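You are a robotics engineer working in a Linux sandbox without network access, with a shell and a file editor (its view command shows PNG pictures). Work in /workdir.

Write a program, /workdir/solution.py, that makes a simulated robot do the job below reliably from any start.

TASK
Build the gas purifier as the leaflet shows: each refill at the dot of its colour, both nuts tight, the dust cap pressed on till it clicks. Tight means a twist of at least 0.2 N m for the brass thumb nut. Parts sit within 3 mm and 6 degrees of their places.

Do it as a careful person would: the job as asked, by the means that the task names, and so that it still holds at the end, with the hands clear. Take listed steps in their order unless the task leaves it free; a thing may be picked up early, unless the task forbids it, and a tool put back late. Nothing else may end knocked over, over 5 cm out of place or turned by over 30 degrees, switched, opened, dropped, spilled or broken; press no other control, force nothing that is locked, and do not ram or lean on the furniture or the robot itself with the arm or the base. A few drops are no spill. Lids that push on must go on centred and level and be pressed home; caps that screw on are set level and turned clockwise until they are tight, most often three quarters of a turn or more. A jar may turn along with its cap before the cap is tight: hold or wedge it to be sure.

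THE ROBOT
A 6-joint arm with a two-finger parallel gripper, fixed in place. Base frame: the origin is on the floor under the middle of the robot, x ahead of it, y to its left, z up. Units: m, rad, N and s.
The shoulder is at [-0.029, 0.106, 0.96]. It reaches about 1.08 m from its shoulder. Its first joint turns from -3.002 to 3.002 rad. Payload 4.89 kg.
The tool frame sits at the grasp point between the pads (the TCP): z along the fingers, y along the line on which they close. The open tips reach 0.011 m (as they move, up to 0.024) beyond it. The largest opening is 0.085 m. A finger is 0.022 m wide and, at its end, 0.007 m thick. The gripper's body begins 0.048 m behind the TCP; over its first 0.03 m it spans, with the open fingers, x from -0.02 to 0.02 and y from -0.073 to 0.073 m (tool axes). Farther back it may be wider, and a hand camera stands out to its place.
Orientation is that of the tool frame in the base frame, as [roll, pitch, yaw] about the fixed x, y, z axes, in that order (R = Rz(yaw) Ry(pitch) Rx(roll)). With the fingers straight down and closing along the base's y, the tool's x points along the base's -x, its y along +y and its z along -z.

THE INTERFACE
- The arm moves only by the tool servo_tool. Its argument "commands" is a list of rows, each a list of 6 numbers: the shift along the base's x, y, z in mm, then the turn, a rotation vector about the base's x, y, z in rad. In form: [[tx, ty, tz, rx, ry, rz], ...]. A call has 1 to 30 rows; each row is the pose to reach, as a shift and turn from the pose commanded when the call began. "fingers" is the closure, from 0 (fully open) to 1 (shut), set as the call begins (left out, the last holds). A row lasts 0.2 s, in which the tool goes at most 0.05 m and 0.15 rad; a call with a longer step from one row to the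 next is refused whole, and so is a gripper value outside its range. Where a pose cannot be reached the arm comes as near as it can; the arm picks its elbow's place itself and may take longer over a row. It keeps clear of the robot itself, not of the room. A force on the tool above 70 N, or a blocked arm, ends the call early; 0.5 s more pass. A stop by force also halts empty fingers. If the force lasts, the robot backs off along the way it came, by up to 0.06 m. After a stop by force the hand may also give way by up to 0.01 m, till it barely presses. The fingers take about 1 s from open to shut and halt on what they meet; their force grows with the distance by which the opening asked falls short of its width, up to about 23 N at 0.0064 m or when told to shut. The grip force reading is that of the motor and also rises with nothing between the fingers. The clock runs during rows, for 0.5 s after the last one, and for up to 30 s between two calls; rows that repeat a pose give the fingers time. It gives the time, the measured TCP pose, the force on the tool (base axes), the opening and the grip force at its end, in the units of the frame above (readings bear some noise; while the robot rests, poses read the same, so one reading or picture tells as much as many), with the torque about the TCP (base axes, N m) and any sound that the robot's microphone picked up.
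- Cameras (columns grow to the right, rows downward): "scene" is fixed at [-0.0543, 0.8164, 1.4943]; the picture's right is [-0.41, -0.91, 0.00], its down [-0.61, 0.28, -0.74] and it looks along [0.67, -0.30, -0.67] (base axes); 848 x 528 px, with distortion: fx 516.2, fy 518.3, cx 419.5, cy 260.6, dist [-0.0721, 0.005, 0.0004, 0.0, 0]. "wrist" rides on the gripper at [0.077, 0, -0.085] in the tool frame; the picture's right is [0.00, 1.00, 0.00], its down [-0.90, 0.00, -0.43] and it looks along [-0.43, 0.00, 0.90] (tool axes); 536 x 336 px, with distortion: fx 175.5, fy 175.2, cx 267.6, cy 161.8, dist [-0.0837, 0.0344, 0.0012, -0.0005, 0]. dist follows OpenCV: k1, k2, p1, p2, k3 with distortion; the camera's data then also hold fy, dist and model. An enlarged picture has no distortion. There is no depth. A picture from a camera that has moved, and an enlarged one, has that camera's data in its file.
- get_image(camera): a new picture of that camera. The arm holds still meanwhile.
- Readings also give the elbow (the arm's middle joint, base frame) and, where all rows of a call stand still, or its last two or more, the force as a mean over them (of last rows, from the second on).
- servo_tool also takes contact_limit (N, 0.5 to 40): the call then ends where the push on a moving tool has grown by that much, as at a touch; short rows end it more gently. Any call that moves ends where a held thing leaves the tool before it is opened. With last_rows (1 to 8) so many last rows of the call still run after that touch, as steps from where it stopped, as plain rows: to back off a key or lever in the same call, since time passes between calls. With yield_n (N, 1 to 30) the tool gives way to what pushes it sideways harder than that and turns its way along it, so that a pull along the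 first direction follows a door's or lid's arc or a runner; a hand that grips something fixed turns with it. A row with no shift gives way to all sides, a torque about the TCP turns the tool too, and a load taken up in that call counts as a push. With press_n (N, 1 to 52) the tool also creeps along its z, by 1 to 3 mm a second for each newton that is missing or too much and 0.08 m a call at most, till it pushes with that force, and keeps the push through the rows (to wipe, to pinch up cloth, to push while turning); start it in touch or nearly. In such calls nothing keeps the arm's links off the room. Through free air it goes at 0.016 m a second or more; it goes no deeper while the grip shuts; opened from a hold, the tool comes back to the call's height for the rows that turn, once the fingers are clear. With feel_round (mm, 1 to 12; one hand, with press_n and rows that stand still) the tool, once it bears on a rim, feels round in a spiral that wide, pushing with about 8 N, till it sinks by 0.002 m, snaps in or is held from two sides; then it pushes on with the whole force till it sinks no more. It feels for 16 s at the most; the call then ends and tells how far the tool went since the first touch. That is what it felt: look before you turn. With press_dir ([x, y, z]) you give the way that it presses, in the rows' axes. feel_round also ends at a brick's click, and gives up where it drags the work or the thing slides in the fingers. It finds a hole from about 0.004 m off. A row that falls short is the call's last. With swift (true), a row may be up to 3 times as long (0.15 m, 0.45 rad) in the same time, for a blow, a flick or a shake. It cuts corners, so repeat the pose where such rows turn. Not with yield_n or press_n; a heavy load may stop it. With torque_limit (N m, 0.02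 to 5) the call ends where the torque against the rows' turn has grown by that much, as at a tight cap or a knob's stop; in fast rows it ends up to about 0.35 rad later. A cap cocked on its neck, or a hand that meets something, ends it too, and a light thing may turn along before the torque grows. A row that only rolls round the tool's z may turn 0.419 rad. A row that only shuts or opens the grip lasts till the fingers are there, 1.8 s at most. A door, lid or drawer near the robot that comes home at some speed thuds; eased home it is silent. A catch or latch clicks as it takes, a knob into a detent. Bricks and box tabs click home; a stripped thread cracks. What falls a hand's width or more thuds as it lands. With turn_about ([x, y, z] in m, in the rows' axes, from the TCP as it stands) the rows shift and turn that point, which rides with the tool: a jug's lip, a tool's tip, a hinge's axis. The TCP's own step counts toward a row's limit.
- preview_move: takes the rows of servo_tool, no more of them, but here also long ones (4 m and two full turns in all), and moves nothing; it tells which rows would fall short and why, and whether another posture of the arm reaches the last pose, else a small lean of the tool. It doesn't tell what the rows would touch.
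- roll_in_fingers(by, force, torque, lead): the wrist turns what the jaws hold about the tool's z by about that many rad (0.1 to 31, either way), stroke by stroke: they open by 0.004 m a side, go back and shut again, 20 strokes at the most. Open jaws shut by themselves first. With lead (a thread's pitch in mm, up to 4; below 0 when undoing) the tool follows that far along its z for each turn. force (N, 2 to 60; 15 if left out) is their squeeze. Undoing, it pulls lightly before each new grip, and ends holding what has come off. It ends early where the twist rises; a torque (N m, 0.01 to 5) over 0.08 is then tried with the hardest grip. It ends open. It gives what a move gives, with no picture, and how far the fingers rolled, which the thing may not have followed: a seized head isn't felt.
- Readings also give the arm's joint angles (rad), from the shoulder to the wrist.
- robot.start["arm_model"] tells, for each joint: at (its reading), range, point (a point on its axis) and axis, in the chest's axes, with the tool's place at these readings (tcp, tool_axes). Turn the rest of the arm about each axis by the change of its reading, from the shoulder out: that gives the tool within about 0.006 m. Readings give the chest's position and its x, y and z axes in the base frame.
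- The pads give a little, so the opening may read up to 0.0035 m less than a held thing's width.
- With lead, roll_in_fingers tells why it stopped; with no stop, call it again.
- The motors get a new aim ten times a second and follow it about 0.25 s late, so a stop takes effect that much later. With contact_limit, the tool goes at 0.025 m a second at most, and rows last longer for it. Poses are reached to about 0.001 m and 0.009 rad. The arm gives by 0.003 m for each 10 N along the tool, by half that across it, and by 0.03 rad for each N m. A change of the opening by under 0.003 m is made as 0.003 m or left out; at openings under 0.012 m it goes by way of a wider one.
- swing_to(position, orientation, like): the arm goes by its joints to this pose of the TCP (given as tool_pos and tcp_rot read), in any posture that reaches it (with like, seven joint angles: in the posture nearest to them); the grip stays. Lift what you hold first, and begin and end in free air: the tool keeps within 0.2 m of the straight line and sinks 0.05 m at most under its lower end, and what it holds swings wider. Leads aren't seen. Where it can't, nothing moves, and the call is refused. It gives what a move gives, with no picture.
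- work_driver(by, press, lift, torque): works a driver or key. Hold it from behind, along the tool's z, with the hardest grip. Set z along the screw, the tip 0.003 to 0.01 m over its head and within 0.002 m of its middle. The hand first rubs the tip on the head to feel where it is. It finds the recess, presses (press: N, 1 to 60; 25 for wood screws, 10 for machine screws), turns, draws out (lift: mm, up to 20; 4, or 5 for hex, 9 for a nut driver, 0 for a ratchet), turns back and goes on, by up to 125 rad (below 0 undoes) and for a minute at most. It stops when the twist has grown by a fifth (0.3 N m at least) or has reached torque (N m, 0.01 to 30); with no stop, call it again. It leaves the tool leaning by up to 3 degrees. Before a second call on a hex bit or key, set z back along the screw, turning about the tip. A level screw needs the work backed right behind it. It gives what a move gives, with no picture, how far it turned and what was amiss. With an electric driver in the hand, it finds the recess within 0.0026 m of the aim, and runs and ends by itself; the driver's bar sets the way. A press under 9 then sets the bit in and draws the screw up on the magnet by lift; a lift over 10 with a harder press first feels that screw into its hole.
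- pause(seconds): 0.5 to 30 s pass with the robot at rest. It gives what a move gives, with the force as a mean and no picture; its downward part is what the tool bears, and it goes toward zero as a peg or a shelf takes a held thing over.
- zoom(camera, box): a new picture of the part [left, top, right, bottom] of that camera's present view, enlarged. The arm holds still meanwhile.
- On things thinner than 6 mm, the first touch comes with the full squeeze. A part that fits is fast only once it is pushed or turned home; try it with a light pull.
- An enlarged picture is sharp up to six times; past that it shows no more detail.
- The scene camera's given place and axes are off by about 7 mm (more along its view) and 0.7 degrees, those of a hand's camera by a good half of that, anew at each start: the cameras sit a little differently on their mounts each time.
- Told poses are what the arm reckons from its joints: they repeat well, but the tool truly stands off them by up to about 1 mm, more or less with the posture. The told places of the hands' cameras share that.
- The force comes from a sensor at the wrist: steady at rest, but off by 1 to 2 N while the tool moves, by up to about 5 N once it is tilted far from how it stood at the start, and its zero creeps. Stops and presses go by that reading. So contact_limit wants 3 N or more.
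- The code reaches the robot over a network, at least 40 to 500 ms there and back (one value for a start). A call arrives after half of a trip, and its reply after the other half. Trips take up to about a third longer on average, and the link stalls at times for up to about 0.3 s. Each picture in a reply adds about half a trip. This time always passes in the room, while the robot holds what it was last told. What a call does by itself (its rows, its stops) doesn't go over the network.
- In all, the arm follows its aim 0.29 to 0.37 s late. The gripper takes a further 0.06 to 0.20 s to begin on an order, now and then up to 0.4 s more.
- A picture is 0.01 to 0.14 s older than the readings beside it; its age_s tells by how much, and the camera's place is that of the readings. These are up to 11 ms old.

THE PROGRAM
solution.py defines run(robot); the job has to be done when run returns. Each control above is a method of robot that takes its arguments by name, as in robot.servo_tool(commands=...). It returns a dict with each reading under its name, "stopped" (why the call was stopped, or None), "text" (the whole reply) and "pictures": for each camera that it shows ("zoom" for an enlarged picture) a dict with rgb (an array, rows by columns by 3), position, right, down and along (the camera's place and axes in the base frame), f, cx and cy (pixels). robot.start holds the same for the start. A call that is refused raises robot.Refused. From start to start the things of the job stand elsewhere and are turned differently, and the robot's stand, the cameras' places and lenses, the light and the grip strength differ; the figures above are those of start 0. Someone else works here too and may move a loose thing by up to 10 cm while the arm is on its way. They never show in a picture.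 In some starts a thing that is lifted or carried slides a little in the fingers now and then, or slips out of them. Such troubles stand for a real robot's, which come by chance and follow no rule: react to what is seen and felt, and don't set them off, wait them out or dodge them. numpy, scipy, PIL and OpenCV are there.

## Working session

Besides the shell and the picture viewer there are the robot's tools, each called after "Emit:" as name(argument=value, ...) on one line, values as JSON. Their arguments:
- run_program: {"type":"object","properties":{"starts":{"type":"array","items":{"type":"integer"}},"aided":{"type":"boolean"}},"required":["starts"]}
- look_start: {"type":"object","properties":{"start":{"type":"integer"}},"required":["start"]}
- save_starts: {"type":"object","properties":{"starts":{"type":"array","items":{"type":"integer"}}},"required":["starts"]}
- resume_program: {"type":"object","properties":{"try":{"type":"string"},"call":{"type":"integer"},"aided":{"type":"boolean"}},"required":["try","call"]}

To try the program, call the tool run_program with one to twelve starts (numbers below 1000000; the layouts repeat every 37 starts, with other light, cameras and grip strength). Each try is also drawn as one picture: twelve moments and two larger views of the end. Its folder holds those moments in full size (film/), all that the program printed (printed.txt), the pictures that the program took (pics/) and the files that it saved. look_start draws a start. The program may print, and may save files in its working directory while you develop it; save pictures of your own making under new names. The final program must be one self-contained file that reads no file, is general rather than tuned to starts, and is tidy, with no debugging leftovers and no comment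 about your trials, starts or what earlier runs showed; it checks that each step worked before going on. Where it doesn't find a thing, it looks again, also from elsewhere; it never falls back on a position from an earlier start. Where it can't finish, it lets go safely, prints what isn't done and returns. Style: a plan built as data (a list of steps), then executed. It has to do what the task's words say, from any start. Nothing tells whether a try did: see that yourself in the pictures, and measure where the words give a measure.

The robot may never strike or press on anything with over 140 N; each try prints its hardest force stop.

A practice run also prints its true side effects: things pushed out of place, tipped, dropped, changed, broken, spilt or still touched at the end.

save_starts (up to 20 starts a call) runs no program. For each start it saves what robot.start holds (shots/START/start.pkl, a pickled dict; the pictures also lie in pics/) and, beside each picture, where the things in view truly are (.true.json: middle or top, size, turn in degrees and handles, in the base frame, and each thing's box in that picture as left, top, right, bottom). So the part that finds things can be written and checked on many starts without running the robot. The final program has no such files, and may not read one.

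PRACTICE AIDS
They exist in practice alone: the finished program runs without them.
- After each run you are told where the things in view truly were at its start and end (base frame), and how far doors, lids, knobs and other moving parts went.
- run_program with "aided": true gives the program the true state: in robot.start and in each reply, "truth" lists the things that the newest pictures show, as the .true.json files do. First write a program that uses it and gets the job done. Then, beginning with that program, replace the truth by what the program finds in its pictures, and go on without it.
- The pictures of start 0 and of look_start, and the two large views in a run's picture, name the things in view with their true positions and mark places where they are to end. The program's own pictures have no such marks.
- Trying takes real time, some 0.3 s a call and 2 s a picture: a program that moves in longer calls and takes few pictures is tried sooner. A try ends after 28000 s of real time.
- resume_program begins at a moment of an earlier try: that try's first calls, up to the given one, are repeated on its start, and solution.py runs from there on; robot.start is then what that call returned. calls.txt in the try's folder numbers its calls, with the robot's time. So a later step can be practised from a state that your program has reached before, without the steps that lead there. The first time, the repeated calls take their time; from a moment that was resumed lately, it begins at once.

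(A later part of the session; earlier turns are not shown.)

Emit:
run_program(starts=[114,115,116,117])

```text
start 114: the program ran to its end; ended at 1576 s after 737 calls; force stops 0; side effects: none; picture: runs/064_start114/film.png
truly, at the start (base frame, m): purifier base middle [0.536, 0.47, 0.838], turned -135.0 degrees; red seal ring middle [0.259, 0.638, 0.768], turned -47.0 degrees; bronze frit middle [0.311, 0.686, 0.768], turned -47.0 degrees; blue moisture refill middle [0.467, 0.717, 0.794], turned 176.0 degrees; clear sleeve middle [0.726, 0.461, 0.801], turned 133.0 degrees; sleeve head middle [0.735, 0.29, 0.772], turned -45.0 degrees; red seal ring middle [0.31, 0.583, 0.768], turned -47.0 degrees; bronze frit middle [0.361, 0.63, 0.768], turned -47.0 degrees; green oxygen refill middle [0.365, 0.771, 0.794], turned 139.0 degrees; clear sleeve middle [1.001, 0.178, 0.768], turned -134.0 degrees; sleeve head middle [0.788, 0.237, 0.772], turned -45.0 degrees; red seal ring middle [0.361, 0.528, 0.768], turned -47.0 degrees; bronze frit middle [0.412, 0.575, 0.768], turned -47.0 degrees; black hydrocarbon refill middle [0.416, 0.759, 0.794], turned -137.0 degrees; clear sleeve middle [0.791, 0.44, 0.801], turned -59.0 degrees; sleeve head middle [0.841, 0.184, 0.772], turned -45.0 degrees
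truly, at the end (base frame, m): purifier base middle [0.536, 0.47, 0.838], turned -135.0 degrees; red seal ring middle [0.491, 0.42, 0.779], turned -150.0 degrees; bronze frit middle [0.491, 0.419, 0.795], turned 167.0 degrees; blue moisture refill middle [0.575, 0.505, 0.836], turned 82.0 degrees; clear sleeve middle [0.575, 0.505, 0.833], turned 111.0 degrees; sleeve head middle [0.492, 0.42, 0.889], turned 3.0 degrees; red seal ring middle [0.533, 0.462, 0.779], turned 154.0 degrees; bronze frit middle [0.533, 0.462, 0.795], turned -141.0 degrees; green oxygen refill middle [0.533, 0.462, 0.836], turned 76.0 degrees; clear sleeve middle [0.492, 0.42, 0.833], turned 178.0 degrees; sleeve head middle [0.575, 0.504, 0.889], turned 30.0 degrees; red seal ring middle [0.575, 0.505, 0.779], turned -32.0 degrees; bronze frit middle [0.575, 0.505, 0.795], turned -102.0 degrees; black hydrocarbon refill middle [0.491, 0.419, 0.836], turned -114.0 degrees; clear sleeve middle [0.533, 0.462, 0.833], turned -80.0 degrees; sleeve head middle [0.533, 0.461, 0.889], turned -39.0 degrees
Done: dust cap on the port
Done: seal ring at the blue dot
Done: seal ring at the green dot
Done: seal ring at the black dot
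Done: frit at the blue dot
Done: frit at the green dot
Done: frit at the black dot
Done: blue refill at its dot
Done: green refill at its dot
Done: black refill at its dot
Done: sleeve at the blue dot
Done: sleeve at the green dot
Done: sleeve at the black dot
sleeve head at the blue dot: stopped in row 5: the held thing left the tool; the commanded pose is now the measured one
Done: sleeve head at the blue dot
Done: sleeve head at the green dot
Done: sleeve head at the black dot
Done: clamp bar over the studs
Done: thumb nut at the blue end
Done: thumb nut at the black end
Done: first thumb nut still tight

start 115: the program ran to its end; ended at 1581 s after 698 calls; force stops 0; side effects: none; picture: runs/064_start115/film.png
truly, at the start (base frame, m): purifier base middle [0.52, 0.537, 0.838], turned 68.0 degrees; red seal ring middle [0.214, 0.728, 0.768], turned -47.0 degrees; bronze frit middle [0.265, 0.776, 0.768], turned -47.0 degrees; blue moisture refill middle [0.473, 0.738, 0.794], turned 176.0 degrees; clear sleeve middle [0.735, 0.592, 0.801], turned 8.0 degrees; sleeve head middle [0.7, 0.396, 0.772], turned -45.0 degrees; red seal ring middle [0.266, 0.673, 0.768], turned -47.0 degrees; bronze frit middle [0.317, 0.721, 0.768], turned -47.0 degrees; green oxygen refill middle [0.291, 0.946, 0.786], turned 86.0 degrees; clear sleeve middle [0.902, 0.39, 0.801], turned 156.0 degrees; sleeve head middle [0.753, 0.343, 0.772], turned -45.0 degrees; red seal ring middle [0.317, 0.619, 0.768], turned -47.0 degrees; bronze frit middle [0.368, 0.667, 0.768], turned -47.0 degrees; black hydrocarbon refill middle [0.427, 0.813, 0.794], turned 161.0 degrees; clear sleeve middle [0.749, 0.481, 0.809], turned 126.0 degrees; sleeve head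 middle [0.806, 0.29, 0.772], turned -45.0 degrees
truly, at the end (base frame, m): purifier base middle [0.52, 0.537, 0.838], turned 68.0 degrees; red seal ring middle [0.542, 0.601, 0.779], turned -65.0 degrees; blue moisture refill middle [0.498, 0.489, 0.836], turned -46.0 degrees; clear sleeve middle [0.519, 0.546, 0.833], turned 104.0 degrees; sleeve head middle [0.497, 0.488, 0.889], turned 93.0 degrees; red seal ring middle [0.519, 0.545, 0.779], turned -25.0 degrees; bronze frit middle [0.52, 0.545, 0.795], turned 31.0 degrees; green oxygen refill middle [0.52, 0.545, 0.836], turned -155.0 degrees; clear sleeve middle [0.542, 0.601, 0.833], turned -127.0 degrees; sleeve head middle [0.52, 0.545, 0.889], turned 103.0 degrees; red seal ring middle [0.498, 0.489, 0.779], turned 23.0 degrees; bronze frit middle [0.498, 0.489, 0.795], turned 12.0 degrees; black hydrocarbon refill middle [0.542, 0.601, 0.836], turned 173.0 degrees; clear sleeve middle [0.497, 0.489, 0.833], turned -156.0 degrees; sleeve head middle [0.542, 0.601, 0.889], turned -16.0 degrees; teal clamp bar middle [0.52, 0.545, 0.903], turned 68.0 degrees
Done: dust cap on the port
Done: seal ring at the blue dot
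Done: seal ring at the green dot
Done: seal ring at the black dot
Done: frit at the blue dot
Done: frit at the green dot
Done: frit at the black dot
Done: blue refill at its dot
Done: green refill at its dot
Done: black refill at its dot
Done: sleeve at the blue dot
Done: sleeve at the green dot
Done: sleeve at the black dot
Done: sleeve head at the blue dot
Done: sleeve head at the green dot
Done: sleeve head at the black dot
Done: clamp bar over the studs
Done: thumb nut at the blue end
Done: thumb nut at the black end
Done: first thumb nut still tight

start 116: the program ran to its end; ended at 1621 s after 673 calls; force stops 0; side effects: none; picture: runs/064_start116/film.png
truly, at the start (base frame, m): purifier base middle [0.472, 0.536, 0.838], turned -24.0 degrees; red seal ring middle [0.148, 0.735, 0.768], turned -45.0 degrees; bronze frit middle [0.198, 0.785, 0.768], turned -45.0 degrees; blue moisture refill middle [0.388, 0.713, 0.794], turned 122.0 degrees; clear sleeve middle [0.624, 0.624, 0.801], turned 1.0 degrees; sleeve head middle [0.629, 0.396, 0.772], turned -45.0 degrees; red seal ring middle [0.202, 0.682, 0.768], turned -45.0 degrees; bronze frit middle [0.251, 0.732, 0.768], turned -45.0 degrees; green oxygen refill middle [0.298, 0.878, 0.794], turned 31.0 degrees; clear sleeve middle [0.759, 0.425, 0.809], turned -22.0 degrees; sleeve head middle [0.682, 0.343, 0.772], turned -45.0 degrees; red seal ring middle [0.255, 0.629, 0.768], turned -45.0 degrees; bronze frit middle [0.304, 0.679, 0.768], turned -45.0 degrees; black hydrocarbon refill middle [0.339, 0.808, 0.794], turned 15.0 degrees; clear sleeve middle [0.656, 0.552, 0.801], turned -46.0 degrees; sleeve head middle [0.735, 0.29, 0.772], turned -45.0 degrees
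truly, at the end (base frame, m): purifier base middle [0.472, 0.535, 0.838], turned -24.0 degrees; red seal ring middle [0.535, 0.511, 0.779], turned -68.0 degrees; blue moisture refill middle [0.425, 0.559, 0.836], turned 128.0 degrees; clear sleeve middle [0.535, 0.511, 0.833], turned -23.0 degrees; sleeve head middle [0.425, 0.56, 0.889], turned -119.0 degrees; red seal ring middle [0.48, 0.535, 0.779], turned -72.0 degrees; green oxygen refill middle [0.48, 0.535, 0.836], turned 58.0 degrees; clear sleeve middle [0.48, 0.535, 0.833], turned -16.0 degrees; sleeve head middle [0.48, 0.535, 0.889], turned -109.0 degrees; red seal ring middle [0.425, 0.559, 0.779], turned -67.0 degrees; bronze frit middle [0.425, 0.56, 0.795], turned -91.0 degrees; black hydrocarbon refill middle [0.535, 0.511, 0.836], turned 141.0 degrees; clear sleeve middle [0.425, 0.56, 0.833], turned -50.0 degrees; teal clamp bar middle [0.48, 0.535, 0.903], turned 156.0 degrees; brass thumb nut middle [0.381, 0.579, 0.917], turned 179.0 degrees; brass thumb nut middle [0.579, 0.491, 0.917], turned -14.0 degrees
Done: dust cap on the port
Done: seal ring at the blue dot
seal ring at the green dot: the seal ring is hooked on something
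Done: seal ring at the green dot
Done: seal ring at the black dot
Done: frit at the blue dot
Done: frit at the green dot
Done: frit at the black dot
Done: blue refill at its dot
Done: green refill at its dot
Done: black refill at its dot
Done: sleeve at the blue dot
Done: sleeve at the green dot
Done: sleeve at the black dot
Done: sleeve head at the blue dot
Done: sleeve head at the green dot
Done: sleeve head at the black dot
Done: clamp bar over the studs
Done: thumb nut at the blue end
Done: thumb nut at the black end
Done: first thumb nut still tight

start 117: the program ran to its end; ended at 1556 s after 720 calls; force stops 0; side effects: none; picture: runs/064_start117/film.png
truly, at the start (base frame, m): purifier base middle [0.551, 0.553, 0.838], turned -11.0 degrees; red seal ring middle [0.226, 0.75, 0.768], turned -46.0 degrees; bronze frit middle [0.276, 0.799, 0.768], turned -46.0 degrees; blue moisture refill middle [0.419, 0.793, 0.794], turned 79.0 degrees; clear sleeve middle [0.94, 0.319, 0.801], turned -37.0 degrees; sleeve head middle [0.7, 0.396, 0.772], turned -45.0 degrees; red seal ring middle [0.279, 0.696, 0.768], turned -46.0 degrees; bronze frit middle [0.329, 0.745, 0.768], turned -46.0 degrees; green oxygen refill middle [0.33, 0.874, 0.794], turned -8.0 degrees; clear sleeve middle [0.809, 0.532, 0.767], turned -40.0 degrees; sleeve head middle [0.765, 0.388, 0.772], turned -38.0 degrees; red seal ring middle [0.331, 0.642, 0.768], turned -46.0 degrees; bronze frit middle [0.381, 0.691, 0.768], turned -46.0 degrees; black hydrocarbon refill middle [0.415, 0.851, 0.794], turned -139.0 degrees; clear sleeve middle [0.875, 0.44, 0.801], turned 160.0 degrees; sleeve head middle [0.806, 0.29, 0.772], turned -45.0 degrees
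truly, at the end (base frame, m): purifier base middle [0.551, 0.553, 0.838], turned -11.0 degrees; red seal ring middle [0.618, 0.543, 0.779], turned -53.0 degrees; blue moisture refill middle [0.501, 0.565, 0.836], turned 149.0 degrees; clear sleeve middle [0.56, 0.554, 0.833], turned -19.0 degrees; sleeve head middle [0.5, 0.566, 0.889], turned 44.0 degrees; red seal ring middle [0.56, 0.554, 0.779], turned -74.0 degrees; green oxygen refill middle [0.559, 0.554, 0.836], turned 1.0 degrees; clear sleeve middle [0.618, 0.543, 0.833], turned -16.0 degrees; red seal ring middle [0.501, 0.566, 0.779], turned -42.0 degrees; black hydrocarbon refill middle [0.618, 0.542, 0.836], turned -140.0 degrees; clear sleeve middle [0.501, 0.566, 0.833], turned 158.0 degrees; sleeve head middle [0.559, 0.554, 0.889], turned -16.0 degrees; teal clamp bar middle [0.559, 0.554, 0.903], turned 169.0 degrees; brass thumb nut middle [0.453, 0.575, 0.917], turned -38.0 degrees; brass thumb nut middle [0.665, 0.533, 0.917], turned -134.0 degrees; yellow dust cap middle [0.643, 0.505, 0.791], turned 43.0 degrees
Done: dust cap on the port
Done: seal ring at the blue dot
Done: seal ring at the green dot
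Done: seal ring at the black dot
Done: frit at the blue dot
Done: frit at the green dot
Done: frit at the black dot
Done: blue refill at its dot
Done: green refill at its dot
Done: black refill at its dot
Done: sleeve at the blue dot
Done: sleeve at the green dot
Done: sleeve at the black dot
Done: sleeve head at the blue dot
Done: sleeve head at the green dot
Done: sleeve head at the black dot
Done: clamp bar over the studs
Done: thumb nut at the blue end
Done: thumb nut at the black end
Done: first thumb nut still tight
```

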